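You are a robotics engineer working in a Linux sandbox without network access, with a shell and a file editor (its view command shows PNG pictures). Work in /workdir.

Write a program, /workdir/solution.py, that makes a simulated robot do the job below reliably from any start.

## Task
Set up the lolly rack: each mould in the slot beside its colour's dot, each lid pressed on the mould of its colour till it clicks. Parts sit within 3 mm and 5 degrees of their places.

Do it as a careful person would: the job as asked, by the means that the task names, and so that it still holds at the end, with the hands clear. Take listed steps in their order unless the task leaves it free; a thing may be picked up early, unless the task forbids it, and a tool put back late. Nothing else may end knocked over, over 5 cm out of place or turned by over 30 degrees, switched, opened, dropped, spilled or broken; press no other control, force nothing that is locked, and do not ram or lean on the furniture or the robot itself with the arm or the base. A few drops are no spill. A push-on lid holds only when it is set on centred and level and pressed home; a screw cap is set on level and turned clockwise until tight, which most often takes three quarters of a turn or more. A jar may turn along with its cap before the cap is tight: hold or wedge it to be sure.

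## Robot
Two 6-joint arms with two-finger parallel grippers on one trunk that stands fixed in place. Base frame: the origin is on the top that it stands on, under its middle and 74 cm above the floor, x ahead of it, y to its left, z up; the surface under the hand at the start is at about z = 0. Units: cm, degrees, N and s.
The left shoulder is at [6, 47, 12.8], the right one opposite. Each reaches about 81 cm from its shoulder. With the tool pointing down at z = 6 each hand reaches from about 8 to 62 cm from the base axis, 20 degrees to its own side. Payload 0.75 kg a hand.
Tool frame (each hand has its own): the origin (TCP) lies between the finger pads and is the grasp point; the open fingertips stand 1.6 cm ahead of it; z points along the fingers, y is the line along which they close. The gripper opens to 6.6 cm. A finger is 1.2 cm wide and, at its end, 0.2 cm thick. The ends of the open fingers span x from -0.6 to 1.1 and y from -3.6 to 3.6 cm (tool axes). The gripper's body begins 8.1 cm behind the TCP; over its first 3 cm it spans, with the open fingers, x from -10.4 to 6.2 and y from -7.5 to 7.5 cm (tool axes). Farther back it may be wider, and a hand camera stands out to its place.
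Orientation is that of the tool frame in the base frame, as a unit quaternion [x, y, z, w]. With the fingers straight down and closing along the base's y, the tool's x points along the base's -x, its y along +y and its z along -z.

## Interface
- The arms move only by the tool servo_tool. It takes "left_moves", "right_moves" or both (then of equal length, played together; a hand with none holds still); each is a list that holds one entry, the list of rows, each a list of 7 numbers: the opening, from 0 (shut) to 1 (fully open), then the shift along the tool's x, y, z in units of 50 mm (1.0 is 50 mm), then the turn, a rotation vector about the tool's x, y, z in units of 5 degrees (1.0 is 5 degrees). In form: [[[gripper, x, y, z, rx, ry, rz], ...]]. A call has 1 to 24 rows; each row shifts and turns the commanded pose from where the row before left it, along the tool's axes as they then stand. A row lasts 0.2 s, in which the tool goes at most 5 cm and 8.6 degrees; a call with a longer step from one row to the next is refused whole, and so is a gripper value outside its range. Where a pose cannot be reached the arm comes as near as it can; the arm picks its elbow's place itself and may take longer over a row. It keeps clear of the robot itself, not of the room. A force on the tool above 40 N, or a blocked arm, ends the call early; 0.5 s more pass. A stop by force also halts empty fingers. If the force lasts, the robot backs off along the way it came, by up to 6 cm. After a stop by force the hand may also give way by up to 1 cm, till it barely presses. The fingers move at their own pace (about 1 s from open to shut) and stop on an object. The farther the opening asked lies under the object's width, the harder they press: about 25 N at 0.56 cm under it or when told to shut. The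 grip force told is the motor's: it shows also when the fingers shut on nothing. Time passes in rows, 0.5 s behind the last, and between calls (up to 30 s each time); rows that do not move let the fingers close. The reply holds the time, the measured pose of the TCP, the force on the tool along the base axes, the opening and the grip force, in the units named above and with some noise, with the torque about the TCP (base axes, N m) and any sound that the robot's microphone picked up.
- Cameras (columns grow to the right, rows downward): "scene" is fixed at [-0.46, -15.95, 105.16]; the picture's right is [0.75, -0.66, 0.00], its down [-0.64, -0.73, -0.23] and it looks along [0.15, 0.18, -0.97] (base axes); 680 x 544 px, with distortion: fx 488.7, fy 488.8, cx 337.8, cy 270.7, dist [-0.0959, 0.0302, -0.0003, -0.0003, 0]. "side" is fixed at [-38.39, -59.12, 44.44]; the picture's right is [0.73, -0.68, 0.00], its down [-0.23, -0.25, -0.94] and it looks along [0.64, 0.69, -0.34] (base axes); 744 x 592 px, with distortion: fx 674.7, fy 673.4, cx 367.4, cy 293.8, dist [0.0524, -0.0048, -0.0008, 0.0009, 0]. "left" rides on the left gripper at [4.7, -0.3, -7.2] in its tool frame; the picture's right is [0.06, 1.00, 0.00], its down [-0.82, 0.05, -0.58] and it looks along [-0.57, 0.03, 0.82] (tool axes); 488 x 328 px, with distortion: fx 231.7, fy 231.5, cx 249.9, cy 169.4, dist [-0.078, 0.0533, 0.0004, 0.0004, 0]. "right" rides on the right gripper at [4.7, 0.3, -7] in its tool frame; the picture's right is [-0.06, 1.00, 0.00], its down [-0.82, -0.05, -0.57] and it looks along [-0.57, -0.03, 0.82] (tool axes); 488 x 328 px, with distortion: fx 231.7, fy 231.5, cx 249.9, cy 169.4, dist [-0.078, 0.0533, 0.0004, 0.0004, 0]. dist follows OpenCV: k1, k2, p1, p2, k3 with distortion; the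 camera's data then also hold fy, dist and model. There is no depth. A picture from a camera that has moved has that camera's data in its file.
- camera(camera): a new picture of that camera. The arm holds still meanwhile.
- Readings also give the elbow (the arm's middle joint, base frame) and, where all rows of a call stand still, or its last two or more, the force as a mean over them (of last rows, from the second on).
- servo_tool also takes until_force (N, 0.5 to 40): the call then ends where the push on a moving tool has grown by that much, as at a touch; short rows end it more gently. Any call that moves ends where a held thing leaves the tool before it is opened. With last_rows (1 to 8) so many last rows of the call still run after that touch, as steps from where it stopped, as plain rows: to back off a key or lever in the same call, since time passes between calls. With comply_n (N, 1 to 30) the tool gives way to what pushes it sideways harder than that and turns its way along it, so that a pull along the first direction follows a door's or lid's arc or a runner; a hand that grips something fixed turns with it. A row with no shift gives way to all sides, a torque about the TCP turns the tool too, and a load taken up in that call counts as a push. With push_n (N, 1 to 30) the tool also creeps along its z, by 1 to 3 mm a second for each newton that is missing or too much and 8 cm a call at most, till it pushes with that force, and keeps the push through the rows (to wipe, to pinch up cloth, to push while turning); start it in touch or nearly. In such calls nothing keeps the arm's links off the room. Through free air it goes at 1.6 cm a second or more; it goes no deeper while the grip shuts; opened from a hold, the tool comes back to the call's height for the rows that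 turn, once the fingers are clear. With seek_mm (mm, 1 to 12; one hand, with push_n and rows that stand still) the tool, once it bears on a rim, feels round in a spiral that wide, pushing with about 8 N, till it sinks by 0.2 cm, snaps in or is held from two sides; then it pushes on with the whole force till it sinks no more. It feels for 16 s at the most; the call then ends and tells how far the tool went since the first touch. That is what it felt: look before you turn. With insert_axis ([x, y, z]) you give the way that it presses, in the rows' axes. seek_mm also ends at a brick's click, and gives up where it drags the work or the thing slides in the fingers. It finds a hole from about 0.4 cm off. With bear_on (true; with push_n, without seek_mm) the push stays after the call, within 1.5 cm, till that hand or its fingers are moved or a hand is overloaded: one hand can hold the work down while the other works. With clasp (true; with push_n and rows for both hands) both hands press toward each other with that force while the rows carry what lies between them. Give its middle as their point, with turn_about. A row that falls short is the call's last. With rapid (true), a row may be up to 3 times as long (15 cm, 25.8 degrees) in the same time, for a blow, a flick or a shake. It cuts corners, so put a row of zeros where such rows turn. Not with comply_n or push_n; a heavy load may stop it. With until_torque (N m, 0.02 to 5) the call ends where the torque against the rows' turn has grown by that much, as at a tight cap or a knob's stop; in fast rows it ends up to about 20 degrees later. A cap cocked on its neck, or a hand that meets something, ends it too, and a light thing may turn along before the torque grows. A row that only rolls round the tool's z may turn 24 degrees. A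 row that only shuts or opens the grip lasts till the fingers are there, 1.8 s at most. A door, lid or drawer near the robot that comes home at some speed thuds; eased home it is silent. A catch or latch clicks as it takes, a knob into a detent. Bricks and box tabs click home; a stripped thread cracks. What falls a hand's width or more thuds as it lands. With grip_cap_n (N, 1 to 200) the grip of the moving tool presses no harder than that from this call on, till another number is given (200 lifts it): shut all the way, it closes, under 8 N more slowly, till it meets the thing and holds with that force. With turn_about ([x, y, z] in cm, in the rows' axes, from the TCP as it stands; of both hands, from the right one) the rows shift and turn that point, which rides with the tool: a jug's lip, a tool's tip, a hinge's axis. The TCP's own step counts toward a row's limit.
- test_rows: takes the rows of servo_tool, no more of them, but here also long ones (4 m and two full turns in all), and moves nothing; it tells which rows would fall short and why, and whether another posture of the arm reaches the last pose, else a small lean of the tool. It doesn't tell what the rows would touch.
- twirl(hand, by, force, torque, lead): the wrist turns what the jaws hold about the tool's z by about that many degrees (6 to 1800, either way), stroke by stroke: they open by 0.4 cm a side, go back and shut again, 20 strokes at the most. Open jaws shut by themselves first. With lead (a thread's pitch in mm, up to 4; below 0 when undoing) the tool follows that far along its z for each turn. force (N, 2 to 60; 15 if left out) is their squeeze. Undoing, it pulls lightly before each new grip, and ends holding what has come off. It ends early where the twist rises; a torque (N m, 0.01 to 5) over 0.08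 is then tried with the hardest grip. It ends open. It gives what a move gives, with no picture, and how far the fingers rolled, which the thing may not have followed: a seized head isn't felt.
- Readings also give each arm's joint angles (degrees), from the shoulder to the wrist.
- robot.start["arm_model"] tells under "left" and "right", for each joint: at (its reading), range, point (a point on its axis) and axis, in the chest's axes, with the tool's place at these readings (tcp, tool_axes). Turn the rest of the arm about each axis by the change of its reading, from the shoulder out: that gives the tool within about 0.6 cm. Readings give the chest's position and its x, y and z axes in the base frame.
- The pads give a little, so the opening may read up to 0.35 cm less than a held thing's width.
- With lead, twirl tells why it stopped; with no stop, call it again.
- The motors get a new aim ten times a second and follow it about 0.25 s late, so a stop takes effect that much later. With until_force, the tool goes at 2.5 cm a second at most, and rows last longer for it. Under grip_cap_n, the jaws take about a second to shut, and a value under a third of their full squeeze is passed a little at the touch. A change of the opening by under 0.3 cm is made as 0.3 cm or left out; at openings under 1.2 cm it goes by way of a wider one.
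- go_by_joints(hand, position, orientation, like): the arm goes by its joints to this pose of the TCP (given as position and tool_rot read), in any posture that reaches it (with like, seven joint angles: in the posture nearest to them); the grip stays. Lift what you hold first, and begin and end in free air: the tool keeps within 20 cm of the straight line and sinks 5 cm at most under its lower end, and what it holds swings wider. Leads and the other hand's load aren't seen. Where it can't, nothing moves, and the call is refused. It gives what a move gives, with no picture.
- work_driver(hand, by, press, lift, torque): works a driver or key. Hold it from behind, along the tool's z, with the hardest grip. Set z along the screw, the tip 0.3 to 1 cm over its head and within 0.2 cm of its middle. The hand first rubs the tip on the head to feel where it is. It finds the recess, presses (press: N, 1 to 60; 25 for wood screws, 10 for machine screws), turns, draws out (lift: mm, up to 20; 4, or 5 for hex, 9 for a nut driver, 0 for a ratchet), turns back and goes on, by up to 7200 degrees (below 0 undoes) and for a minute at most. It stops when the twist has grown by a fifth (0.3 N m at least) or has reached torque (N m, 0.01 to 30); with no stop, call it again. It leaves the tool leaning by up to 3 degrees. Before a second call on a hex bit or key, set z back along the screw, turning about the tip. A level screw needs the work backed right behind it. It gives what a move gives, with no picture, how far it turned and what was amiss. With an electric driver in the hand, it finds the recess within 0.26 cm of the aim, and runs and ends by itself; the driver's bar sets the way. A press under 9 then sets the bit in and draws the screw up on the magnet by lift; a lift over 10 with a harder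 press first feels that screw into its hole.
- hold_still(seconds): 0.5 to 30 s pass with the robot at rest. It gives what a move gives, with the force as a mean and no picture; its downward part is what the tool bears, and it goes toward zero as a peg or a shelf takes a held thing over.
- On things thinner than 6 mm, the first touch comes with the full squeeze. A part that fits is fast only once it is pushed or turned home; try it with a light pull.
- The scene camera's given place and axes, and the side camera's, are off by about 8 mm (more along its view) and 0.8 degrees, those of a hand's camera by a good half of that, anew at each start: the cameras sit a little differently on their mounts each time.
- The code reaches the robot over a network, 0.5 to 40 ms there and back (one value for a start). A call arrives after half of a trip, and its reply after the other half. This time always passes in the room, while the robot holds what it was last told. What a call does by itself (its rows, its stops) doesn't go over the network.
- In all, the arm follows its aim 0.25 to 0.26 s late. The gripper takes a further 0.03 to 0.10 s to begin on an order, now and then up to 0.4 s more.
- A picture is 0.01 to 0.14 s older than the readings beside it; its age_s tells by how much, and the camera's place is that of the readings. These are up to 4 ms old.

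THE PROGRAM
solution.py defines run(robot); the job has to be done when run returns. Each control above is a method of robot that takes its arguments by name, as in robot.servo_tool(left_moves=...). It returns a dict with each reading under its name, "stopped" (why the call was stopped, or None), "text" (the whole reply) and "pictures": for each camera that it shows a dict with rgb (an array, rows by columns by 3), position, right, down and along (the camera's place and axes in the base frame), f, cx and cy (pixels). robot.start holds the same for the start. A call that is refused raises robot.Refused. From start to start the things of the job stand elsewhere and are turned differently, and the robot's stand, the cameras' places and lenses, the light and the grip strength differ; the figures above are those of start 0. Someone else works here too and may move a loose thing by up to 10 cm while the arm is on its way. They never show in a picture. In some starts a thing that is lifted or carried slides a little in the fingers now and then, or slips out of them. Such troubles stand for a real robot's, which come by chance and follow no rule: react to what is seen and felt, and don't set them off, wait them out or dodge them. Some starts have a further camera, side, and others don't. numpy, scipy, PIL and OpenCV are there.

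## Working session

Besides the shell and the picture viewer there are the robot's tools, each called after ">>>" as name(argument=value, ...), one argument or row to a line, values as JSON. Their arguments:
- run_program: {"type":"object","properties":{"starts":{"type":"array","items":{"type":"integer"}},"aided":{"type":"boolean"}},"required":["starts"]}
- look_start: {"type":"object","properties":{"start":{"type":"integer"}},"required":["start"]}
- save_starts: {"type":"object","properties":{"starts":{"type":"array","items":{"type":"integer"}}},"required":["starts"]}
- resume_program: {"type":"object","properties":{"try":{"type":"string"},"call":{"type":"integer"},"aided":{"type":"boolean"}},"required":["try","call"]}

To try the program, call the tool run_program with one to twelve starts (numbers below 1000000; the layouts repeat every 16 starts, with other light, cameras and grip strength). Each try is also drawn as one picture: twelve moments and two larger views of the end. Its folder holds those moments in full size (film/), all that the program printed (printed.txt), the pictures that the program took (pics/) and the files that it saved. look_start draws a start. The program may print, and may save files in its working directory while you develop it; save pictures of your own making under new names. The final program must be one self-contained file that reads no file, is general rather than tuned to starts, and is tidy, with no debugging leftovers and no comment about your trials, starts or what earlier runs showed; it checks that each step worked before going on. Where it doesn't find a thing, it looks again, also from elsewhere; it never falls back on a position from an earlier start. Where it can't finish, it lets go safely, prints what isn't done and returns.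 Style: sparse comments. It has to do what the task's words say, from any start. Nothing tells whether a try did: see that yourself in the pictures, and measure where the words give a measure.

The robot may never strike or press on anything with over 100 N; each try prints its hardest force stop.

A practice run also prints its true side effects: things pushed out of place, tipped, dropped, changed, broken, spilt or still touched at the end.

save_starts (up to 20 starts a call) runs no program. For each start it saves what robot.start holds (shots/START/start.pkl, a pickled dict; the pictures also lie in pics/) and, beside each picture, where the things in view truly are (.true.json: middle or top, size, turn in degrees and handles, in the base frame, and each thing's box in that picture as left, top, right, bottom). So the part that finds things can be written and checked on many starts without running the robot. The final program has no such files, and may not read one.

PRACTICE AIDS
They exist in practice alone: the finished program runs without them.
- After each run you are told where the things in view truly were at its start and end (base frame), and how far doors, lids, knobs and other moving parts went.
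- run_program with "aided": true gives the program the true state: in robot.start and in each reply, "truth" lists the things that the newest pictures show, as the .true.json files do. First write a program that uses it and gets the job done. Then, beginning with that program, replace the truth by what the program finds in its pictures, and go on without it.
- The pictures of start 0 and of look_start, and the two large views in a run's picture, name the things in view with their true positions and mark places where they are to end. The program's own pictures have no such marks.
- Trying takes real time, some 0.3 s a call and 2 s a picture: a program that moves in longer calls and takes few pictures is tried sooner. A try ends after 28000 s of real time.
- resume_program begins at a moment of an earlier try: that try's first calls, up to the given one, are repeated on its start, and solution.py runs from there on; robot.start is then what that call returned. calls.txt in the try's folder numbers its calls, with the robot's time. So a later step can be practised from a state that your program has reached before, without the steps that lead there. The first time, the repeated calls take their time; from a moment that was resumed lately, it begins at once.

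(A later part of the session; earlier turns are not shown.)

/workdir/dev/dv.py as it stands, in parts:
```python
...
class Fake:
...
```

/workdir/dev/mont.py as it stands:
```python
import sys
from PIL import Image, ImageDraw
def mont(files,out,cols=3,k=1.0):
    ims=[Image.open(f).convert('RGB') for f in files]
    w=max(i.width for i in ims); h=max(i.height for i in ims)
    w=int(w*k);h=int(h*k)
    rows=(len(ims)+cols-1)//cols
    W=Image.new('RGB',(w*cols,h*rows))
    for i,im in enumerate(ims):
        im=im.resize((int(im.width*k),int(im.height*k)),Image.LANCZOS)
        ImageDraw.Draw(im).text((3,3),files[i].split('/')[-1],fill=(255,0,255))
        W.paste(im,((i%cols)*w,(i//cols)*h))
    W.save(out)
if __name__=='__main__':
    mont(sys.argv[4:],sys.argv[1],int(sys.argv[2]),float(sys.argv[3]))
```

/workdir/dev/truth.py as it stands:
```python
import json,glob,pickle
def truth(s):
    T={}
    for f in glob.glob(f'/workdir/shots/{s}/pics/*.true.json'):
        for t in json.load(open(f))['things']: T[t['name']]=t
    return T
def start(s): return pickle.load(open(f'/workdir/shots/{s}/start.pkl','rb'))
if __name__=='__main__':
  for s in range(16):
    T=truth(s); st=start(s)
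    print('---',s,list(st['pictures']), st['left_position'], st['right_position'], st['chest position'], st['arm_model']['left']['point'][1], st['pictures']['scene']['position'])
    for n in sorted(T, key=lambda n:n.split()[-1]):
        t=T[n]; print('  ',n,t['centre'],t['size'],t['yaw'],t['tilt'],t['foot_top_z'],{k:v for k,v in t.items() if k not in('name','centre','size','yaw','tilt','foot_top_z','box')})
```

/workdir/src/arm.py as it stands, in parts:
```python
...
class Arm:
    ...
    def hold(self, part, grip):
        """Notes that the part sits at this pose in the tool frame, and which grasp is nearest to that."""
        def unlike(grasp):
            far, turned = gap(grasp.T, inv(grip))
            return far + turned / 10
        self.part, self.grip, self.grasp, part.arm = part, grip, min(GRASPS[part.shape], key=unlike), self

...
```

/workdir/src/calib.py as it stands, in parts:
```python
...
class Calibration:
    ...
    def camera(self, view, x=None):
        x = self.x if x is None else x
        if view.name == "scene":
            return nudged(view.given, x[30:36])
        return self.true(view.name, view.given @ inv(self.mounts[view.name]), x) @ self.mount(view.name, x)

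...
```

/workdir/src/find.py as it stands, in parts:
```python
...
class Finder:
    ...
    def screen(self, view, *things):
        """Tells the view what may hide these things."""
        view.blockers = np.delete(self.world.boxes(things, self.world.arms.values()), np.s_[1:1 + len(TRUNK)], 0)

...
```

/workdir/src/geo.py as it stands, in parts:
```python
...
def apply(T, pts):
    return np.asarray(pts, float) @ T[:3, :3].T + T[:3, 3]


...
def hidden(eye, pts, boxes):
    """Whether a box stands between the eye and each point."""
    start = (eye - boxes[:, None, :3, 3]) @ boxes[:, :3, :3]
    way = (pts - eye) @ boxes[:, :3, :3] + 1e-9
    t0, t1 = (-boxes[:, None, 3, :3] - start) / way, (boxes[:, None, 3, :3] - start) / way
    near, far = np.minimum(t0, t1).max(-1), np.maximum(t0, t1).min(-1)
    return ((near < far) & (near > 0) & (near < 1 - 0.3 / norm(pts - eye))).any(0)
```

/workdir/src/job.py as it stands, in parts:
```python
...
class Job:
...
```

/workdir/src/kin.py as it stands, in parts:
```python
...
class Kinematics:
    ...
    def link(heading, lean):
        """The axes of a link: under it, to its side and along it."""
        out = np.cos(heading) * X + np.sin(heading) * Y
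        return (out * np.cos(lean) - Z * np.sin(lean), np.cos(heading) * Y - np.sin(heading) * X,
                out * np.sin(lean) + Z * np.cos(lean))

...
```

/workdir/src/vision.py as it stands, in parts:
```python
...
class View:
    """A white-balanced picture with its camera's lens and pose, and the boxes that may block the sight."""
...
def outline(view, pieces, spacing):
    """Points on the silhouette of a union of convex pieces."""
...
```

>>> run_program(
  starts=[3],
  aided=true,
)

```text
start 3: the program ran to its end; ended at 874 s after 584 calls; force stops 0; side effects: lolly lid green is still touched; picture: runs/012_start3/film.png
truly, at the start (base frame, cm): lolly rack middle [24.0, 5.9, 4.1], turned -103.0 degrees; red mould middle [28.3, 36.0, 4.4], turned -100.0 degrees; yellow mould middle [31.1, 24.1, 4.4], turned -26.0 degrees; green mould middle [22.5, 25.4, 4.4], turned -98.0 degrees; blue mould middle [20.2, 34.2, 4.4], turned 100.0 degrees; red lid middle [15.8, -26.1, 6.8], turned -89.0 degrees; yellow lid middle [18.9, -11.9, 1.8], turned 107.0 degrees; green lid middle [29.7, -20.4, 1.8], turned -108.0 degrees; blue lid middle [9.8, -26.2, 6.8], turned -89.0 degrees; leaflet middle [50.3, 9.1, 13.3], turned -81.0 degrees; lid holder middle [12.8, -26.1, 3.4], turned -89.0 degrees
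truly, at the end (base frame, cm): lolly rack middle [24.0, 6.0, 4.1], turned -103.0 degrees; red mould middle [28.3, 36.0, 4.4], turned -100.0 degrees; yellow mould middle [25.5, 51.7, 4.4], turned 0.0 degrees; green mould middle [27.9, 9.7, 5.0], turned -104.0 degrees; blue mould middle [25.8, 1.0, 5.0], turned 77.0 degrees; red lid middle [15.8, -26.1, 6.8], turned -89.0 degrees; yellow lid middle [18.9, -11.9, 1.8], turned 107.0 degrees; green lid middle [28.0, -52.1, 31.6], turned 92.0 degrees; blue lid middle [25.8, 1.0, 8.9], turned -104.0 degrees; lid holder middle [12.8, -26.1, 3.4], turned -89.0 degrees
05 [-0.34  0.21 -0.88  7.78 -7.39 -2.14] true [26.9, -15.2, 20.1] yaw 144.0 tilt 55
[538 798s]    see green lid q 0.76 [-0.32 -0.23 -0.1   0.64 -0.46 -0.63] 
[540 799s]    creep [0.04 0.02 0.01 0.13 0.11 0.03]
[540 799s]    see green lid q 0.73 [ 0.03  0.1   0.07  0.88 -0.19 -2.12] 
[543 802s]    creep [ 0.02  0.04 -0.    0.02  0.04  0.01]
[543 802s]    see green lid q 0.00 [-0.1  -0.31 -0.14  2.54 -0.27 -2.18] 
Setback with the green lid: it was lost from sight.
While drawing back: the left arm cannot go straight there
[547 810s]    rack scene True share 1.00 n 262 moved [-0.    0.    0.01 -0.05  0.05 -0.01]
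[547 810s] survey ym:26,52/13 rm:27,36/0 gl:28,-52/95 yl:18,-12/103 rl:15,-26/1 
[547 810s] plan green lid hand over L Hy0 > fit
[549 817s]    creep [-0.04  0.22  0.02  0.1   0.06 -0.07]
[549 817s]    held green lid q 0.61 w 0.74 change [-0.03 -0.29  1.21 -2.17 15.77 -0.31] vs Tx105 [-0.34 -0.02  0.07  7.63  6.62 -1.37] true [36.2, 0.8, 17.3] yaw -155.0 tilt 69
[551 820s]    creep [ 0.01 -0.08  0.01  0.06  0.14  0.18]
[551 820s]    see green lid q 0.75 [ 0.05 -1.07 -0.56 -1.87 -2.29 -0.32] 
[554 825s]    creep [0.04 0.   0.02 0.07 0.04 0.13]
[554 825s]    see green lid q 0.72 [ 0.09  0.62  0.69 -1.04  1.28 -4.13] 
[558 828s]    creep [ 0.06  0.02  0.05  0.02  0.08 -0.02]
[558 828s]    see green lid q 0.72 [-0.02  0.05  0.09 -1.66  0.58 -0.23] 
[561 831s]    creep [ 0.05 -0.02  0.04  0.05  0.12  0.18]
[561 831s]    see green lid q 0.00 [ 0.08 -0.21  0.07  1.61 -2.24  1.53] 
Setback with the green lid: it was lost from sight.
[566 842s]    rack scene True share 1.00 n 263 moved [-0.   -0.    0.01 -0.04  0.05 -0.01]
[566 842s] survey ym:26,52/13 rm:27,36/0 gl:28,-52/112 yl:18,-12/103 rl:15,-26/1 
[566 842s] plan green lid hand over L Hy0 > fit
[568 848s]    creep [0.01 0.26 0.1  0.29 0.1  0.03]
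[568 848s]    held green lid q 0.41 w 0.72 change [-0.06 -0.61  0.31 -0.03 -0.08 -1.52] vs Tx120 [-0.54 -0.52 -0.78 10.75 -7.44  1.48] true [36.9, 0.6, 18.4] yaw -154.0 tilt 47
[570 852s]    creep [ 0.03 -0.04  0.01  0.14  0.13  0.1 ]
[570 852s]    see green lid q 0.69 [ 0.18 -0.83  0.5   1.34 -1.02  1.69] 
[574 856s]    creep [ 0.04 -0.04  0.02  0.14  0.17  0.15]
[574 856s]    see green lid q 0.70 [ 0.01  0.14  0.03 -0.98  1.96 -0.52] 
[579 861s]    creep [ 0.03  0.01  0.03  0.05 -0.01  0.1 ]
[579 861s]    see green lid q 0.00 [-0.01  0.27  0.21  0.79 -5.99  4.93] 
Setback with the green lid: it was lost from sight.
[584 874s] END real 1045s cpu 116s setbacks 23
```

```bash
cd /workdir; grep -v creep runs/012_start3/printed.txt | cut -c1-190 | head -150
```

```text
[5 8s]    rack scene True share 0.99 n 317 moved [ 0.28  0.05 -0.92  0.17  0.3   0.06]
[5 8s] survey bm:20,36/0 gm:22,28/0 ym:31,26/0 rm:28,38/0 bl:9,-24/6 gl:29,-18/104 yl:18,-10/103 rl:15,-24/5 
[7 16s]    rack left False share 0.38 n 111 moved [ 0.43 -1.29  0.12 -3.2  -0.62  0.32]
[9 17s]    rack left True share 0.90 n 267 moved [ 0.02 -3.86  0.9  -3.03 -0.4   0.43]
[11 21s]    rack left True share 0.92 n 245 moved [-0.45 -0.33 -0.56 -0.19  0.45 -0.28]
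[14 29s]    rack left True share 0.97 n 226 moved [-0.13 -0.21 -0.08  0.11 -0.47  0.33]
[16 33s]    rack left True share 0.93 n 256 moved [ 0.14  0.1  -0.05  0.1  -0.06  0.01]
[18 36s]    rack left True share 0.95 n 232 moved [-0.04  0.03 -0.24  0.02 -0.12  0.13]
[20 40s]    rack left True share 0.92 n 212 moved [ 0.02 -0.04 -0.03  0.15  0.12 -0.06]
[23 48s]    rack right True share 0.98 n 250 moved [ 0.68  0.62  0.98  1.83 -0.81  3.12]
[25 52s]    rack right True share 0.87 n 180 moved [-0.24 -0.45 -0.05  0.18  0.49  0.04]
[27 54s]    rack right True share 0.98 n 258 moved [ 0.28  0.04  0.2   0.3   0.32 -0.28]
[29 60s]    rack right True share 1.00 n 294 moved [-0.14 -0.2  -0.13 -0.19  0.08  0.04]
[31 64s]    rack right True share 0.90 n 197 moved [ 0.02  0.01 -0.04 -0.1   0.03  0.06]
[33 67s]    rack right True share 0.94 n 244 moved [ 0.07 -0.04  0.06 -0.02  0.11  0.05]
[35 71s]    rack scene True share 0.99 n 317 moved [ 0.02  0.01 -0.05  0.    0.08 -0.07]
[35 71s]    leaflet False share 0.43 [0. 0. 0. 0. 0. 0.]
[35 71s]    holder False share 0.21 [0. 0. 0. 0. 0. 0.]
[35 71s] survey bm:20,34/0 gm:22,25/0 ym:30,24/0 rm:28,36/0 bl:9,-26/6 gl:29,-20/104 yl:18,-12/103 rl:15,-26/5 
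[35 71s] plan blue mould pick L Hy0 > fit
[37 82s]    locate blue mould q 0.98 (array([19.34, 34.46,  4.38]), 0) 0.4 true [20.2, 34.2, 4.4] yaw 100.0 tilt 0
[37 82s]    see green mould q 0.94 [-0.27  0.2  -0.1   0.6  -0.06 -0.29] 
[37 82s]    see yellow mould q 0.96 [-0.38  0.27 -0.09  0.44  0.05  1.66] 
[37 82s]    see red mould q 0.85 [-0.22  0.15 -0.08 -0.15  1.33 -0.58] 
[37 82s] plan blue mould pick L Hy0 > fit
[40 84s]    see blue mould q 0.93 [ 0.05 -0.04 -0.1  -0.95 -0.29 -0.08] 
[40 84s]    see green mould q 0.93 [ 0.06 -0.03 -0.03  0.1  -0.14 -0.29] 
[40 84s]    see yellow mould q 0.00 [ 0.1  -0.02 -0.01 -0.02  0.71 -0.83] 
[40 84s]    see red mould q 0.98 [-0.    0.01  0.05  0.62 -0.13  0.21] 
[45 90s]    see blue mould q 0.95 [0.02 0.02 0.06 1.17 0.01 0.03] 
[48 92s]    see blue mould q 0.95 [-0.03  0.02 -0.01  0.02  0.07  0.21] 
[50 93s]    see blue mould q 0.94 [ 0.01 -0.01 -0.03 -0.08  0.01 -0.17] 
[51 94s]    shut 2.64
[53 97s]    held blue mould q 0.61 w 2.64 change [-0.01  0.16 -0.02  1.39  0.04  0.46] vs Hy0 [-0.05  0.15 -0.12  1.36 -0.17  1.02] true [20.2, 34.0, 15.7] yaw 100.0 tilt 1
[53 97s] plan blue mould fit
[55 100s]    rack left True share 1.00 n 61 moved [ 0.04  0.06 -0.2   0.09  0.39  0.01]
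[55 100s]    held blue mould q 0.54 w 2.64 change [-0.19  0.03  0.36 -0.19 -4.86  0.06] vs Hy-7 [-0.32  0.19  0.24  1.05  1.98  1.2 ] true [25.9, 0.8, 14.5] yaw 78.0 tilt 0
[60 105s]    rack left True share 0.84 n 47 moved [ 0.05  0.05 -0.01 -0.11  0.36  0.01]
[60 105s]    held blue mould q 0.52 w 2.64 change [ 0.04 -0.05 -0.03 -0.01 -0.22  0.11] vs Hy-7 [-0.28  0.14  0.21  1.04  1.76  1.31] true [25.9, 1.3, 13.6] yaw 77.0 tilt 5
[61 107s]    down z 16.9 F [ 1.5 -4.6  9.1] off [-0.04  0.01 -0.11  0.13  0.13  0.29]
[62 108s]    down z 16.2 F [-0.3 -3.   7.8] off [-0.08  0.05  0.58 -0.47 -0.2   0.02]
Setback with the blue mould: it catches on the way in.
[65 114s]    rack scene True share 1.00 n 319 moved [ 0.01  0.   -0.02  0.01  0.06 -0.02]
[65 114s] survey bm:25,52/5 gm:22,25/0 ym:30,24/0 rm:28,36/0 bl:9,-26/6 gl:29,-20/104 yl:18,-12/103 rl:15,-26/5 
[65 114s] plan blue mould fit
[67 122s]    rack left True share 0.85 n 51 moved [ 0.    0.03 -0.05  0.06  0.31 -0.13]
[67 122s]    held blue mould q 0.54 w 2.64 change [-0.16 -0.02 -0.05  0.14  5.72 -0.73] vs Hy0 [-0.37  0.12  0.16  1.28  0.47  0.45] true [25.9, 1.2, 14.8] yaw 77.0 tilt 5
[73 128s]    rack left True share 0.97 n 59 moved [-0.    0.01 -0.02 -0.1   0.29  0.06]
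[73 128s]    held blue mould q 0.54 w 2.64 change [-0.02 -0.01 -0.02  0.51  0.46 -0.21] vs Hy0 [-0.39  0.11  0.15  1.79  0.92  0.24] true [25.9, 1.2, 13.6] yaw 77.0 tilt 0
[74 130s]    down z 16.8 F [ 1.7 -6.4  1.2] off [-0.01 -0.02 -0.34  0.4   0.26  0.03]
[75 131s]    down z 16.1 F [ 2.8 -4.9  1.1] off [-0.01 -0.02 -0.35  0.3   0.18  0.07]
[76 132s]    down z 14.1 F [ 0.9 -2.1  1. ] off [ 0.02 -0.07  0.06 -0.05 -0.1   0.01]
[77 134s]    down z 11.8 F [ 0.7 -2.1  2.2] off [-0.05 -0.17 -0.02  0.05  0.14  0.18]
[78 135s]    down z 10.0 F [-0.1 -3.5  3.3] off [-0.1  -0.14  0.08 -0.47 -0.12  0.02]
[81 138s]    rack left True share 1.00 n 75 moved [ 0.02  0.08  0.02 -0.17  0.14 -0.09]
[81 138s]    see blue mould q 0.72 [-0.01 -0.01 -0.04 -0.89  0.19  0.48] true [25.9, 1.0, 5.0] yaw 77.0 tilt 0
The blue mould is in place.
[83 142s]    rack scene True share 1.00 n 290 moved [-0.    0.02 -0.   -0.06  0.09  0.11]
[83 142s] survey gm:22,25/0 ym:30,24/0 rm:28,36/0 bl:9,-26/5 gl:29,-20/104 yl:18,-12/103 rl:15,-26/5 
[83 142s] plan green mould pick L Hy0 > fit
[86 151s]    locate green mould q 0.94 (array([21.57, 25.61,  4.27]), 0) 0.33 true [22.5, 25.4, 4.4] yaw -98.0 tilt 0
[86 151s]    rack left True share 0.96 n 211 moved [-0.26  0.08 -0.17  0.09  0.18 -0.06]
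[86 151s]    see yellow mould q 0.81 [-0.27  0.14  0.07  0.57  0.72  1.4 ] 
[86 151s]    see red mould q 0.00 [0. 0. 0. 0. 0. 0.] 
[86 151s] plan green mould pick L Hy0 > fit
[89 153s]    see green mould q 0.79 [ 0.03 -0.07  0.12  0.01 -0.42  0.28] 
[89 153s]    rack left True share 0.97 n 163 moved [-0.03  0.04 -0.01  0.12  0.02  0.07]
[89 153s]    see yellow mould q 0.97 [ 0.05 -0.12 -0.04  0.4   0.04 -0.81] 
[89 153s]    see red mould q 0.00 [0. 0. 0. 0. 0. 0.] 
[91 155s]    see green mould q 0.86 [-0.01  0.03 -0.03  0.11  0.76  0.08] 
[93 156s]    see green mould q 0.87 [-0.01 -0.01 -0.02  0.04  0.04 -0.08] 
[94 158s]    shut 2.64
[96 160s]    held green mould q 0.63 w 2.64 change [-0.04  0.02 -0.02  0.16 -0.63 -0.22] vs Hy0 [-0.06  0.02 -0.11  0.09 -0.71 -0.52] true [22.4, 25.3, 15.5] yaw -97.0 tilt 0
[96 160s] plan green mould fit
[98 162s]    rack left True share 0.97 n 135 moved [ 0.04 -0.07 -0.07 -0.06  0.13  0.03]
[98 162s]    held green mould q 0.65 w 2.64 change [-0.28  0.06  0.22 -0.42  1.24  0.33] vs Hy0 [-0.35  0.07  0.11 -0.34  0.53 -0.19] true [27.7, 9.8, 14.6] yaw -104.0 tilt 1
[105 170s]    rack left True share 0.96 n 133 moved [ 0.04 -0.04 -0.02 -0.02  0.22  0.03]
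[105 170s]    held green mould q 0.60 w 2.64 change [ 0.06  0.   -0.05  0.03 -0.67 -0.04] vs Hy0 [-0.29  0.08  0.06 -0.31 -0.14 -0.22] true [27.9, 9.9, 13.8] yaw -104.0 tilt 1
[106 172s]    down z 16.7 F [ 0.5 -0.8  1.8] off [ 0.12  0.03 -0.09  0.19  0.26  0.3 ]
[107 173s]    down z 16.0 F [ 1.2 -2.9  0.4] off [ 0.03 -0.06  0.08  0.06 -0.14 -0.04]
[108 174s]    down z 14.0 F [ 1.1 -0.2  0.5] off [ 0.01 -0.06 -0.17  0.05 -0.13  0.04]
[109 176s]    down z 11.7 F [-0.5 -3.1  2.2] off [-0.06 -0.08 -0.04  0.06  0.05  0.06]
[110 177s]    down z 9.9 F [ 0.1 -1.8  2.5] off [-0.08 -0.12 -0.01 -0.03  0.16 -0.  ]
[113 180s]    rack left True share 0.84 n 131 moved [ 0.02 -0.   -0.02  0.04  0.04  0.02]
[113 180s]    see green mould q 0.69 [-0.03 -0.01 -0.01 -0.71 -0.23 -0.41] true [27.9, 9.7, 5.0] yaw -104.0 tilt 0
The green mould is in place.
[115 183s]    rack scene True share 1.00 n 264 moved [ 0.03  0.01  0.   -0.04  0.04 -0.  ]
[115 183s] survey ym:30,24/0 rm:27,36/0 bl:9,-26/5 gl:29,-20/104 yl:18,-12/103 rl:15,-26/5 
[115 183s] plan yellow mould pick L Hy0 > fit
[118 190s]    locate yellow mould q 0.97 (array([30.16, 24.33,  4.4 ]), 1) 0.19 true [31.1, 24.1, 4.4] yaw -26.0 tilt 0
[118 190s]    rack left True share 0.90 n 66 moved [-0.02 -0.02 -0.13 -0.02  0.08 -0.03]
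[118 190s]    leaflet True share 0.77 [-0.11  0.08 -0.   -0.02 -0.   -0.03]
[118 190s]    see red mould q 0.91 [ 0.01  0.05  0.   -0.19 -0.16 -0.98] 
[118 190s] plan yellow mould pick L Hy0 > fit
[121 192s]    see yellow mould q 0.94 [ 0.17  0.01  0.02  0.55  0.02 -0.02] 
[121 192s]    rack left True share 0.88 n 51 moved [ 0.14 -0.04 -0.11 -0.14  0.35  0.03]
[121 192s]    leaflet True share 1.00 [ 0.2  -0.01  0.    0.    0.   -0.02]
[121 192s]    see red mould q 0.00 [0. 0. 0. 0. 0. 0.] 
[123 194s]    see yellow mould q 0.94 [-0.09  0.01 -0.07 -0.29 -0.03  0.02] 
[126 197s]    see yellow mould q 0.89 [ 0.01  0.    0.   -0.6   0.26 -0.  ] 
[127 198s]    shut 2.64
[129 200s]    held yellow mould q 0.64 w 2.64 change [ 0.08  0.12  0.01 -0.07 -0.11 -0.47] vs Hy0 [ 0.03  0.07 -0.05  0.7  -0.47 -0.63] true [31.1, 24.1, 15.5] yaw -26.0 tilt 0
[129 200s] plan yellow mould fit
[131 205s]    rack left True share 0.90 n 38 moved [-0.02  0.01 -0.02  0.01  0.01 -0.08]
[131 205s]    held yellow mould q 0.56 w 2.64 change [-0.18  0.02  0.24 -0.04  2.19  0.13] vs Hy0 [-0.15  0.09  0.19  0.65  1.73 -0.52] true [20.1, 2.6, 14.3] yaw -104.0 tilt 0
[138 212s]    rack left True share 0.95 n 42 moved [ 0.02  0.01 -0.   -0.04  0.12 -0.02]
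[138 212s]    held yellow mould q 0.50 w 2.64 change [ 0.1   0.08  0.22  0.26 -9.07  1.39] vs Hy-7 [-0.13  0.17  0.41  0.87 -0.33  0.98] true [20.0, 2.5, 13.5] yaw -104.0 tilt 2
[145 220s]    rack left True share 0.95 n 42 moved [ 0.    0.09 -0.01 -0.04  0.02  0.02]
[145 220s]    held yellow mould q 0.49 w 2.64 change [-0.1  -0.08 -0.22 -0.45  8.87 -1.51] vs Hy0 [-0.16  0.09  0.2   0.45  1.53 -0.63] true [20.0, 3.0, 13.8] yaw -102.0 tilt 7
[152 228s]    rack left True share 0.95 n 39 moved [ 0.05  0.2   0.01 -0.11 -0.01 -0.04]
[152 228s]    held yellow mould q 0.55 w 2.64 change [ 0.18  0.04  0.05  0.52 -6.28  0.69] vs Hy-7 [-0.05  0.12  0.24  0.99  2.26  0.15] true [20.1, 2.7, 13.6] yaw -104.0 tilt 2
[159 236s]    rack left True share 1.00 n 35 moved [ 0.   -0.01 -0.   -0.09  0.02 -0.05]
[159 236s]    held yellow mould q 0.51 w 2.64 change [-0.11  0.1   0.23  7.64 -4.82  3.13] vs Hy-7 [-0.16  0.22  0.48  8.55 -2.55  3.47] true [20.1, 3.1, 13.4] yaw -104.0 tilt 5
Setback with the yellow mould: it does not line up with its seat.
[168 250s]    rack scene True share 1.00 n 264 moved [-0.01 -0.02  0.   -0.03  0.04  0.01]
[168 250s] survey ym:25,52/12 rm:27,36/0 bl:9,-26/5 gl:29,-20/104 yl:18,-12/103 rl:15,-26/5 
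[168 250s] plan yellow mould fit
[170 257s]    rack left True share 0.90 n 44 moved [-0.02 -0.08 -0.03 -0.08 -0.01 -0.11]
[170 257s]    held yellow mould q 0.47 w 2.64 change [-0.05  0.01  0.05  0.3  -0.72  0.71] vs Hy-7 [-0.21  0.23  0.53  8.85 -3.23  4.23] true [20.5, 3.1, 15.1] yaw -100.0 tilt 12
[177 264s]    rack left True share 0.86 n 43 moved [ 0.02  0.03 -0.01 -0.06  0.04 -0.02]
[177 264s]    held yellow mould q 0.49 w 2.64 change [ 0.06  0.02 -0.01 -0.08 -0.1   0.09] vs Hy-7 [-0.15  0.25  0.53  8.77 -3.32  4.33] true [20.5, 3.1, 13.9] yaw -99.0 tilt 13
[178 266s]    down z 17.1 F [-0.4 -2.7  8.1] off [-0.09  0.11 -0.08  0.3  -0.1  -0.04]
[179 267s]    down z 16.4 F [-1.5 -0.2 15.1] off [-0.08  0.2   0.61 -0.45 -0.29 -0.06]
Setback with the yellow mould: it catches on the way in.
[182 273s]    rack scene True share 1.00 n 262 moved [ 0.02  0.02 -0.02  0.01  0.13  0.03]
[182 273s] survey ym:26,52/13 rm:27,36/0 bl:9,-26/6 gl:29,-20/104 yl:18,-12/103 rl:15,-26/5 
[182 273s] plan yellow mould fit
[184 280s]    rack left True share 1.00 n 46 moved [-0.03 -0.05 -0.04 -0.15 -0.09  0.03]
[184 280s]    held yellow mould q 0.48 w 2.64 change [-0.02 -0.03  0.04  0.06  0.04 -0.03] vs Hy-7 [-0.17  0.22  0.56  8.83 -3.29  4.3 ] true [20.3, 3.1, 14.9] yaw -99.0 tilt 13
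[191 288s]    rack left True share 0.92 n 44 moved [-0.   -0.03 -0.02  0.01  0.1   0.05]
[191 288s]    held yellow mould q 0.47 w 2.64 change [ 0.01  0.02 -0.02  0.11  0.04 -0.01] vs Hy-7 [-0.15  0.24  0.54  8.95 -3.25  4.28] true [20.5, 3.3, 13.8] yaw -99.0 tilt 13
[194 290s]    rack left True share 0.89 n 42 moved [-0.01  0.03 -0.   -0.08  0.03 -0.06]
[194 290s]    held yellow mould q 0.50 w 2.64 change [ 0.01 -0.03 -0.01 -0.09  0.01  0.09] vs Hy-7 [-0.15  0.21  0.53  8.86 -3.23  4.37] true [20.5, 3.1, 14.0] yaw -99.0 tilt 13
[195 292s]    down z 17.1 F [ 0.5 -3.8  3.9] off [-0.03  0.02 -0.08  0.31 -0.12  0.14]
[196 293s]    down z 16.4 F [-0.8 -2.3  7.8] off [-0.05  0.13  0.62 -0.37 -0.25  0.3 ]
Setback with the yellow mould: it catches on the way in.
[200 301s]    rack scene True share 1.00 n 263 moved [ 0.01  0.03 -0.   -0.03  0.06 -0.02]
[200 301s] survey ym:25,51/13 rm:27,36/0 bl:9,-26/6 gl:29,-20/104 yl:18,-12/103 rl:15,-26/5 
[200 301s] plan yellow mould fit
[202 307s]    rack left True share 0.93 n 50 moved [ 0.   -0.02 -0.01 -0.03 -0.05 -0.03]
[202 307s]    held yellow mould q 0.49 w 2.64 change [ 0.01  0.02  0.02 -0.07 -0.04 -0.01] vs Hy-7 [-0.14  0.23  0.54  8.78 -3.27  4.36] true [20.6, 3.2, 15.0] yaw -99.0 tilt 14
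[209 315s]    rack left True share 0.89 n 41 moved [-0.    0.01 -0.   -0.03  0.03 -0.01]
[209 315s]    held yellow mould q 0.49 w 2.64 change [-0.02  0.   -0.02 -0.01  0.07  0.07] vs Hy-7 [-0.16  0.23  0.53  8.78 -3.19  4.42] true [20.5, 3.1, 13.9] yaw -99.0 tilt 13
[210 316s]    down z 17.1 F [ 0.1 -3.3  6. ] off [-0.05  0.02 -0.09  0.1  -0.22  0.36]
[211 318s]    down z 16.4 F [-1.9 -2.  12.3] off [-0.07  0.16  0.59 -0.52 -0.28 -0.12]
Setback with the yellow mould: it catches on the way in.
[214 324s]    rack scene True share 1.00 n 263 moved [ 0.01  0.01 -0.01  0.01  0.12  0.01]
[214 324s] survey ym:26,52/13 rm:27,36/0 bl:9,-26/5 gl:29,-20/104 yl:18,-12/104 rl:15,-26/5 
[214 324s] plan yellow mould fit
[216 331s]    rack left True share 0.89 n 47 moved [-0.02 -0.04  0.    0.04  0.1   0.06]
```

```bash
cd /workdir/runs/012_start3; python3 ../../dev/mont.py ../../dev/a.png 2 0.8 ov/050_left.jpg ov/053_left.jpg ov/060_left.jpg ov/131_left.jpg; grep -v creep printed.txt | grep -n "lid" | grep -v survey | cut -c1-190 | head -60
```

```text
258:[342 528s] plan blue lid pick R Hy0 > fit
259:[344 535s]    locate blue lid q 0.95 (array([  9.06, -26.06,   6.76]), 1) 0.91 true [9.8, -26.2, 6.8] yaw -89.0 tilt 0
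261:[344 535s]    see yellow lid q 0.97 [-0.15  0.05  0.09  0.5  -0.27  1.  ] 
262:[344 535s]    see red lid q 0.90 [-0.03 -0.13 -0.3  -5.57  0.14  0.  ] 
263:[344 535s] plan blue lid pick R Hy0 > fit
264:[347 538s]    see blue lid q 0.94 [ 0.1   0.    0.14 -0.   -1.63  0.28] 
266:[347 538s]    see yellow lid q 0.00 [ 0.22 -0.05 -0.04 -1.17  0.02 -1.32] 
267:[347 538s]    see red lid q 0.89 [ 0.1   0.05 -0.17  0.06 -0.48 -0.66] 
268:[350 541s]    see blue lid q 0.92 [-0.02 -0.   -0.07  1.49  1.61 -0.16] 
269:[353 544s]    see blue lid q 0.77 [ 0.01  0.04 -0.11 -1.54 -0.37 -0.44] 
271:[356 547s]    held blue lid q 0.90 w 1.08 change [ 0.01  0.13 -0.03 -0.59 -0.8  -0.86] vs Hy0 [-0.12  0.05  0.03 -0.04  0.6  -0.33] true [9.6, -26.2, 16.5] yaw -89.0 tilt 0
272:[356 547s] plan blue lid fit
274:[358 550s]    held blue lid q 0.79 w 1.08 change [-0.   -0.    0.    0.37  0.4   0.3 ] vs Hy0 [-0.12  0.05  0.03  0.33  1.   -0.02] true [25.9, 0.8, 16.6] yaw -104.0 tilt 1
276:[365 557s]    held blue lid q 0.79 w 1.08 change [-0.    0.07  0.02 -0.48  0.62 -0.46] vs Hy0 [-0.12  0.12  0.06 -0.15  1.62 -0.49] true [25.7, 1.1, 15.8] yaw -104.0 tilt 1
278:[372 564s]    held blue lid q 0.83 w 1.08 change [ 0.02 -0.01  0.05 -0.12  0.19  0.13] vs Hy0 [-0.1   0.11  0.1  -0.27  1.81 -0.36] true [25.6, 1.0, 15.6] yaw -104.0 tilt 1
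280:[379 571s]    held blue lid q 0.85 w 1.08 change [ 0.01 -0.02 -0.12  0.42 -0.93  0.22] vs Hy0 [-0.09  0.08 -0.02  0.15  0.88 -0.14] true [25.7, 0.9, 15.9] yaw -104.0 tilt 1
282:[386 578s]    held blue lid q 0.79 w 1.08 change [ 0.01  0.03  0.13 -0.32  0.85 -0.14] vs Hy0 [-0.08  0.12  0.11 -0.16  1.73 -0.28] true [25.7, 1.1, 15.4] yaw -103.0 tilt 0
283:Setback with the blue lid: it does not line up with its seat.
286:[395 591s] plan blue lid fit
288:[397 597s]    held blue lid q 0.85 w 1.08 change [-0.05 -0.04 -0.08  0.01 -1.16  0.1 ] vs Hy0 [-0.13  0.08  0.03 -0.15  0.57 -0.18] true [25.6, 1.3, 16.7] yaw -104.0 tilt 1
290:[404 604s]    held blue lid q 0.80 w 1.08 change [ 0.05  0.03 -0.03  0.22  0.82  0.19] vs Hy0 [-0.08  0.11  0.01  0.07  1.39  0.  ] true [26.0, 0.8, 15.8] yaw -104.0 tilt 0
292:[411 611s]    held blue lid q 0.84 w 1.08 change [ 0.02  0.    0.04 -0.16 -0.65 -0.29] vs Hy0 [-0.06  0.11  0.05 -0.09  0.75 -0.29] true [25.9, 0.9, 15.8] yaw -104.0 tilt 1
297:[415 616s]    held blue lid q 0.69 w 1.08 change [-0.08  0.   -0.01  0.1  -0.59  0.38] vs Hy0 [-0.13  0.11  0.04  0.01  0.16  0.09] true [25.8, 1.0, 9.3] yaw -104.0 tilt 1
299:[422 623s]    held blue lid q 0.64 w 1.08 change [ 0.06  0.04  0.03 -0.21  1.24 -0.03] vs Hy0 [-0.07  0.15  0.07 -0.2   1.39  0.06] true [26.0, 0.8, 9.9] yaw -103.0 tilt 1
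301:[429 630s]    held blue lid q 0.73 w 1.08 change [-0.08 -0.03 -0.01  0.17 -0.83  0.15] vs Hy0 [-0.15  0.12  0.06 -0.03  0.57  0.21] true [26.2, 0.9, 10.0] yaw -104.0 tilt 1
303:[436 637s]    held blue lid q 0.67 w 1.08 change [ 0.05  0.    0.01 -0.21  0.72 -0.23] vs Hy0 [-0.1   0.13  0.08 -0.24  1.28 -0.02] true [26.1, 1.0, 10.0] yaw -104.0 tilt 0
314:[447 651s]    see blue lid q 0.89 [-0.08 -0.02  0.02  0.44  0.05  0.28] true [25.8, 1.0, 8.9] yaw -104.0 tilt 0
315:The blue lid is in place.
318:[449 655s] plan green lid pick R Tx90 > hand over L Hy0 > fit
319:[452 664s]    locate green lid q 0.95 (array([ 29.05, -20.15,   1.59]), 101) 0.44 true [29.7, -20.4, 1.8] yaw -108.0 tilt 103
323:[452 664s]    see yellow lid q 0.93 [-0.03 -0.02 -0.05 -0.02 -0.05  0.91] 
324:[452 664s]    see red lid q 0.00 [-0.39 -0.14 -0.1   0.02 -4.15 -0.13] 
325:[452 664s] plan green lid pick R Tx90 > hand over L Hy0 > fit
326:[455 667s]    see green lid q 0.94 [ 0.01 -0.04 -0.03 -1.07  0.12 -0.09] 
330:[455 667s]    see yellow lid q 0.86 [ 0.03  0.04 -0.06  0.65 -0.28 -0.54] 
331:[455 667s]    see red lid q 0.00 [0. 0. 0. 0. 0. 0.] 
332:[460 672s]    see green lid q 0.94 [-0.03  0.    0.01 -0.45 -1.41  0.01] 
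333:[462 674s]    see green lid q 0.89 [ 0.   -0.03 -0.03  0.43 -0.05  0.16] 
335:[465 677s]    held green lid q 0.71 w 0.84 change [-0.02 -0.11 -0.14 -0.11 -0.87  0.23] vs Tx90 [-0.1  -0.06 -0.17  0.46 -0.81 -0.11] true [29.7, -20.2, 13.0] yaw -108.0 tilt 102
336:[465 677s] plan green lid hand over L Hy0 > fit
337:[467 682s]    held green lid q 0.63 w 0.84 change [-0.03  0.2   0.08 -0.27  0.17  0.01] vs Tx90 [-0.13  0.14 -0.1   0.2  -0.65 -0.1 ] true [27.0, -15.2, 20.3] yaw 149.0 tilt 58
338:[470 688s]    see green lid q 0.79 [-0.28 -0.27  0.04 -1.54  1.4  -0.07] 
339:[475 693s]    see green lid q 0.00 [ 0.02  0.01  0.16 -7.35 -0.38  4.06] 
340:Setback with the green lid: it was lost from sight.
343:[480 702s] plan green lid hand over L Hy0 > fit
344:[482 707s]    held green lid q 0.58 w 0.77 change [-0.29 -0.02  0.75  0.06  7.41 -0.2 ] vs Tx105 [-0.34  0.2  -0.58 -0.1  -6.15 -0.22] true [27.8, -15.1, 20.0] yaw 147.0 tilt 65
345:[484 712s]    see green lid q 0.70 [-0.27 -0.12  0.02 -2.35 -3.13 -0.11] 
346:[488 716s]    see green lid q 0.75 [-0.04  0.02 -0.08 -3.14  2.48  3.07] 
347:[492 719s]    see green lid q 0.73 [ 0.03  0.06  0.13 -2.64  1.    0.41] 
348:[497 724s]    see green lid q 0.00 [-0.04  0.08 -0.   -4.87 -4.48 -1.53] 
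349:Setback with the green lid: it was lost from sight.
352:[502 734s] plan green lid hand over L Hy0 > fit
353:[504 739s]    held green lid q 0.65 w 0.74 change [ 0.11  0.01  0.25  6.07 -7.05  3.89] vs Tx105 [-0.33  0.15 -0.75  6.89 -6.59 -1.89] true [36.4, 0.5, 18.3] yaw -168.0 tilt 55
354:[506 743s]    see green lid q 0.74 [ 0.15  0.05  0.03 -0.94 -0.08 -1.19] 
355:[508 744s]    see green lid q 0.71 [ 0.    0.14  0.04 -0.41  0.61 -0.97] 
356:[513 750s]    see green lid q 0.00 [ 0.06  0.13  0.1  -0.9  -4.45  5.84] 
357:Setback with the green lid: it was lost from sight.
360:[518 761s] plan green lid hand over L Hy0 > fit
361:[520 767s]    held green lid q 0.56 w 0.74 change [-0.    0.06  0.   -1.3  -0.84 -2.29] vs Tx90 [-0.24  0.14  0.18  6.97  7.42 -0.88] true [36.5, 0.4, 18.5] yaw -157.0 tilt 55
362:[522 770s]    see green lid q 0.73 [ 0.07 -0.01  0.01  1.9  -2.08  2.66] 
```

View /workdir/dev/a.png

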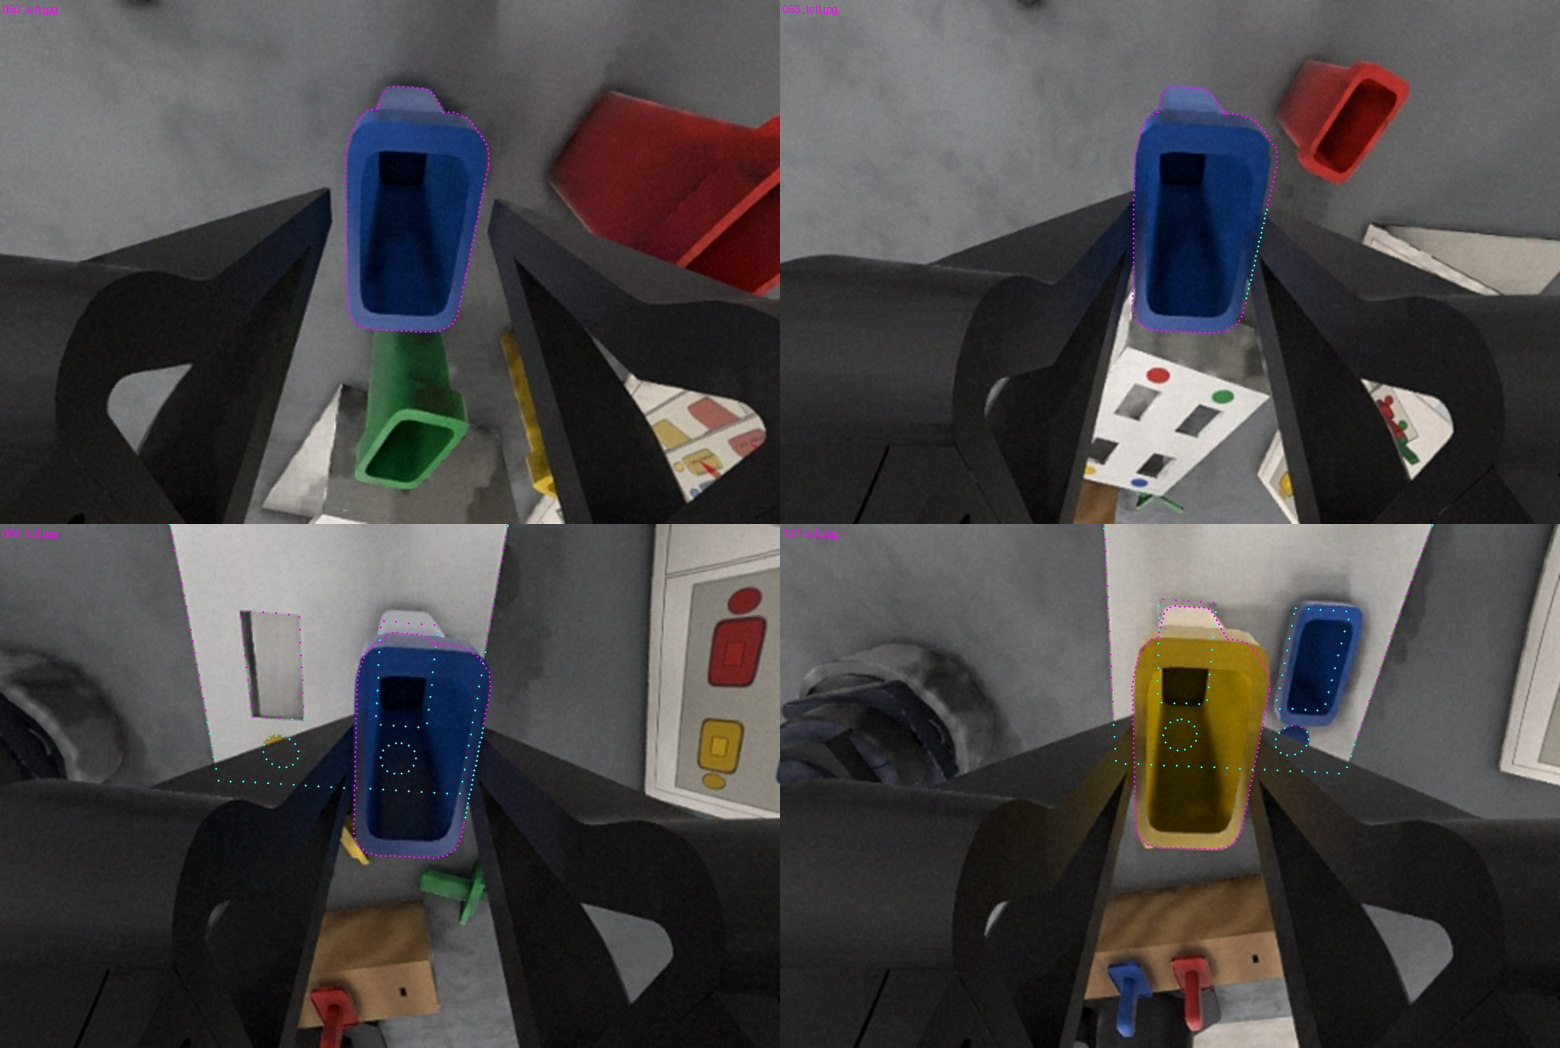

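```bash
cd /workdir/runs/012_start3; python3 ../../dev/mont.py ../../dev/a.png 3 0.55 ov/462_right.jpg ov/467_right.jpg ov/470_left.jpg ov/475_left.jpg ov/492_left.jpg ov/497_left.jpg ov/353_right.jpg ov/365_right.jpg ov/422_right.jpg; grep -A12 "^\[467" printed.txt | tail -12 | cut -c1-160; ls pics | head -5; sed -n '/^\[436/,/^\[447/p' printed.txt | cut -c1-170
```

```text
[470 688s]    see green lid q 0.79 [-0.28 -0.27  0.04 -1.54  1.4  -0.07] 
[475 693s]    see green lid q 0.00 [ 0.02  0.01  0.16 -7.35 -0.38  4.06] 
Setback with the green lid: it was lost from sight.
[480 702s]    rack scene True share 1.00 n 263 moved [ 0.   -0.01  0.01 -0.04  0.06 -0.05]
[480 702s] survey ym:25,51/13 rm:27,36/0 gl:28,-52/91 yl:18,-12/103 rl:15,-26/1 
[480 702s] plan green lid hand over L Hy0 > fit
[482 707s]    creep [0.06 0.21 0.06 0.15 0.03 0.04]
[482 707s]    held green lid q 0.58 w 0.77 change [-0.29 -0.02  0.75  0.06  7.41 -0.2 ] vs Tx105 [-0.34  0.2  -0.58 -0.1  -6.15 -0.22] true [27.8, -15.1, 20.0] 
[484 712s]    see green lid q 0.70 [-0.27 -0.12  0.02 -2.35 -3.13 -0.11] 
[488 716s]    see green lid q 0.75 [-0.04  0.02 -0.08 -3.14  2.48  3.07] 
[492 719s]    creep [0.02 0.02 0.04 0.07 0.18 0.16]
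[492 719s]    see green lid q 0.73 [ 0.03  0.06  0.13 -2.64  1.    0.41] 
000_left.json
000_left.png
000_right.json
000_right.png
000_scene.json
[436 637s]    creep [ 0.05  0.13  0.01  0.18  0.1  -0.03]
[436 637s]    rack right True share 0.74 n 94 moved [-0.04  0.01 -0.03 -0.08 -0.05  0.06]
[436 637s]    held blue lid q 0.67 w 1.08 change [ 0.05  0.    0.01 -0.21  0.72 -0.23] vs Hy0 [-0.1   0.13  0.08 -0.24  1.28 -0.02] true [26.1, 1.0, 10.0] yaw -104.0 tilt
[437 639s]    down z 13.0 F [3.4 6.4 2.5] off [-0.13 -0.01 -0.32 -0.14 -0.02  0.03]
[438 640s]    lean 5 F [-0.31 -1.18  1.09] off [-0.12 -0.02 -0.02  0.01 -0.19  0.03] h 0.16
[439 642s]    lean 9 F [-0.03  0.19  3.13] off [-0.11 -0.03 -0.02  0.02 -0.03 -0.13] h 0.14
[440 643s]    lean 13 F [1.14 2.51 8.29] off [-0.12 -0.04 -0.03 -0.14 -0.02 -0.13] h 0.11
[441 644s]    lean 17 F [ 1.25  3.78 14.03] off [-0.12 -0.05 -0.02 -0.14 -0.02 -0.13] h 0.09
[442 646s]    lean 21 F [ 0.8   2.86 16.6 ] off [-0.11 -0.06 -0.01 -0.14 -0.02 -0.13] h 0.08
[443 647s]     heard: snap
[443 647s]    lean 25 F [ 1.75  3.68 17.23] off [-0.1  -0.06 -0.06 -0.14 -0.02 -0.13] h 0.02
[444 648s]    lean 0 F [0.76 1.49 2.25] off [ 0.02  0.03  0.04  0.16 -0.01  0.  ] h 0.06
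[447 651s]    creep [ 0.04  0.15  0.04  0.15  0.06 -0.02]
```

View /workdir/dev/a.png

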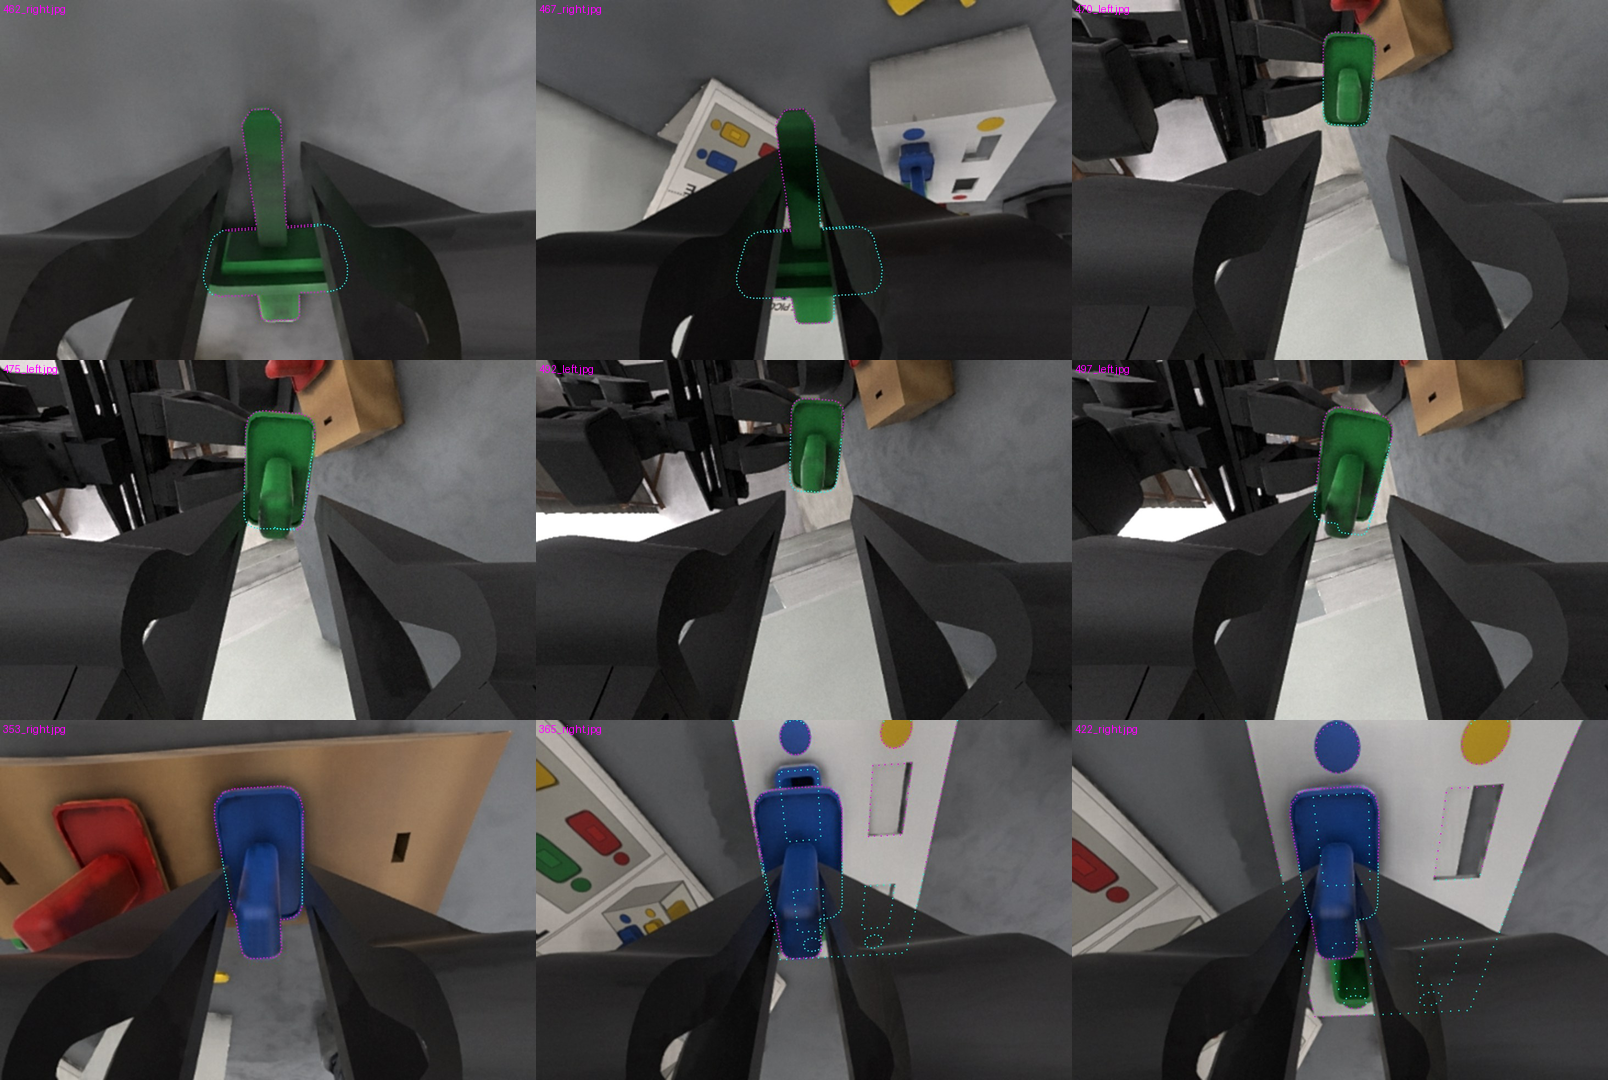

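```bash
cd /workdir; cat > dev/replay.py <<'E'
from dv import *
from job import *
import glob,os
def load(run,call):
    d=glob.glob('/workdir/runs/%03d_*'%run)[0]
    st=pickle.load(open(d+'/start.pkl','rb')); J=Job(Fake(st)); W=J.world
    s=pickle.load(open(d+'/st/%03d.pkl'%call,'rb'))
    W.calibration.x,W.calibration.P,W.dots,W.link.reply=s['x'],s['P'],s['dots'],s['reply']
    for t,(T,home,hand) in zip((W.rack,W.holder,W.leaflet,*W.parts),s['things']):
        t.T,t.home=T,home
        if hand: W.arms[hand].hold(t,s['grips'][hand])
    f=glob.glob(d+'/pics/%03d_*.png'%call)[0]; name=f.split('_')[-1][:-4]
    data=json.load(open(f[:-4]+'.json')); data['rgb']=cv2.imread(f)[...,::-1]
    data=data.get('camera',data) if isinstance(data.get('camera'),dict) else data
    v=View(name,data); v.T=W.calibration.camera(v)
    return J,W,v
E
cat runs/012_start3/pics/470_left.json; ls runs/012_start3/pics | sed -n 10,14p; python3 - <<'E'
import sys; sys.path[:0]=['/workdir/dev']
from replay import *
J,W,v=load(12,470); p=W.lids['green']; J.finder.screen(v,p)
pts=outline(v,LID.at(p.T),3)[0]
for i,b in enumerate(v.blockers):
    h=hidden(v.eye,pts,b[None]).mean()
    if h: print(i,len(v.blockers),h,b[3,:3]*2,apply(inv(W.arms['left'].T),b[:3,3]))
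E
```

```text
006_scene.png
009_left.json
009_left.png
011_left.json
011_left.pngcat: runs/012_start3/pics/470_left.json: No such file or directory
Traceback (most recent call last):
  File "<stdin>", line 3, in <module>
  File "/workdir/dev/replay.py", line 12, in load
    f=glob.glob(d+'/pics/%03d_*.png'%call)[0]; name=f.split('_')[-1][:-4]
      ~~~~~~~~~~~~~~~~~~~~~~~~~~~~~~~~~~~~^^^
IndexError: list index out of range
```

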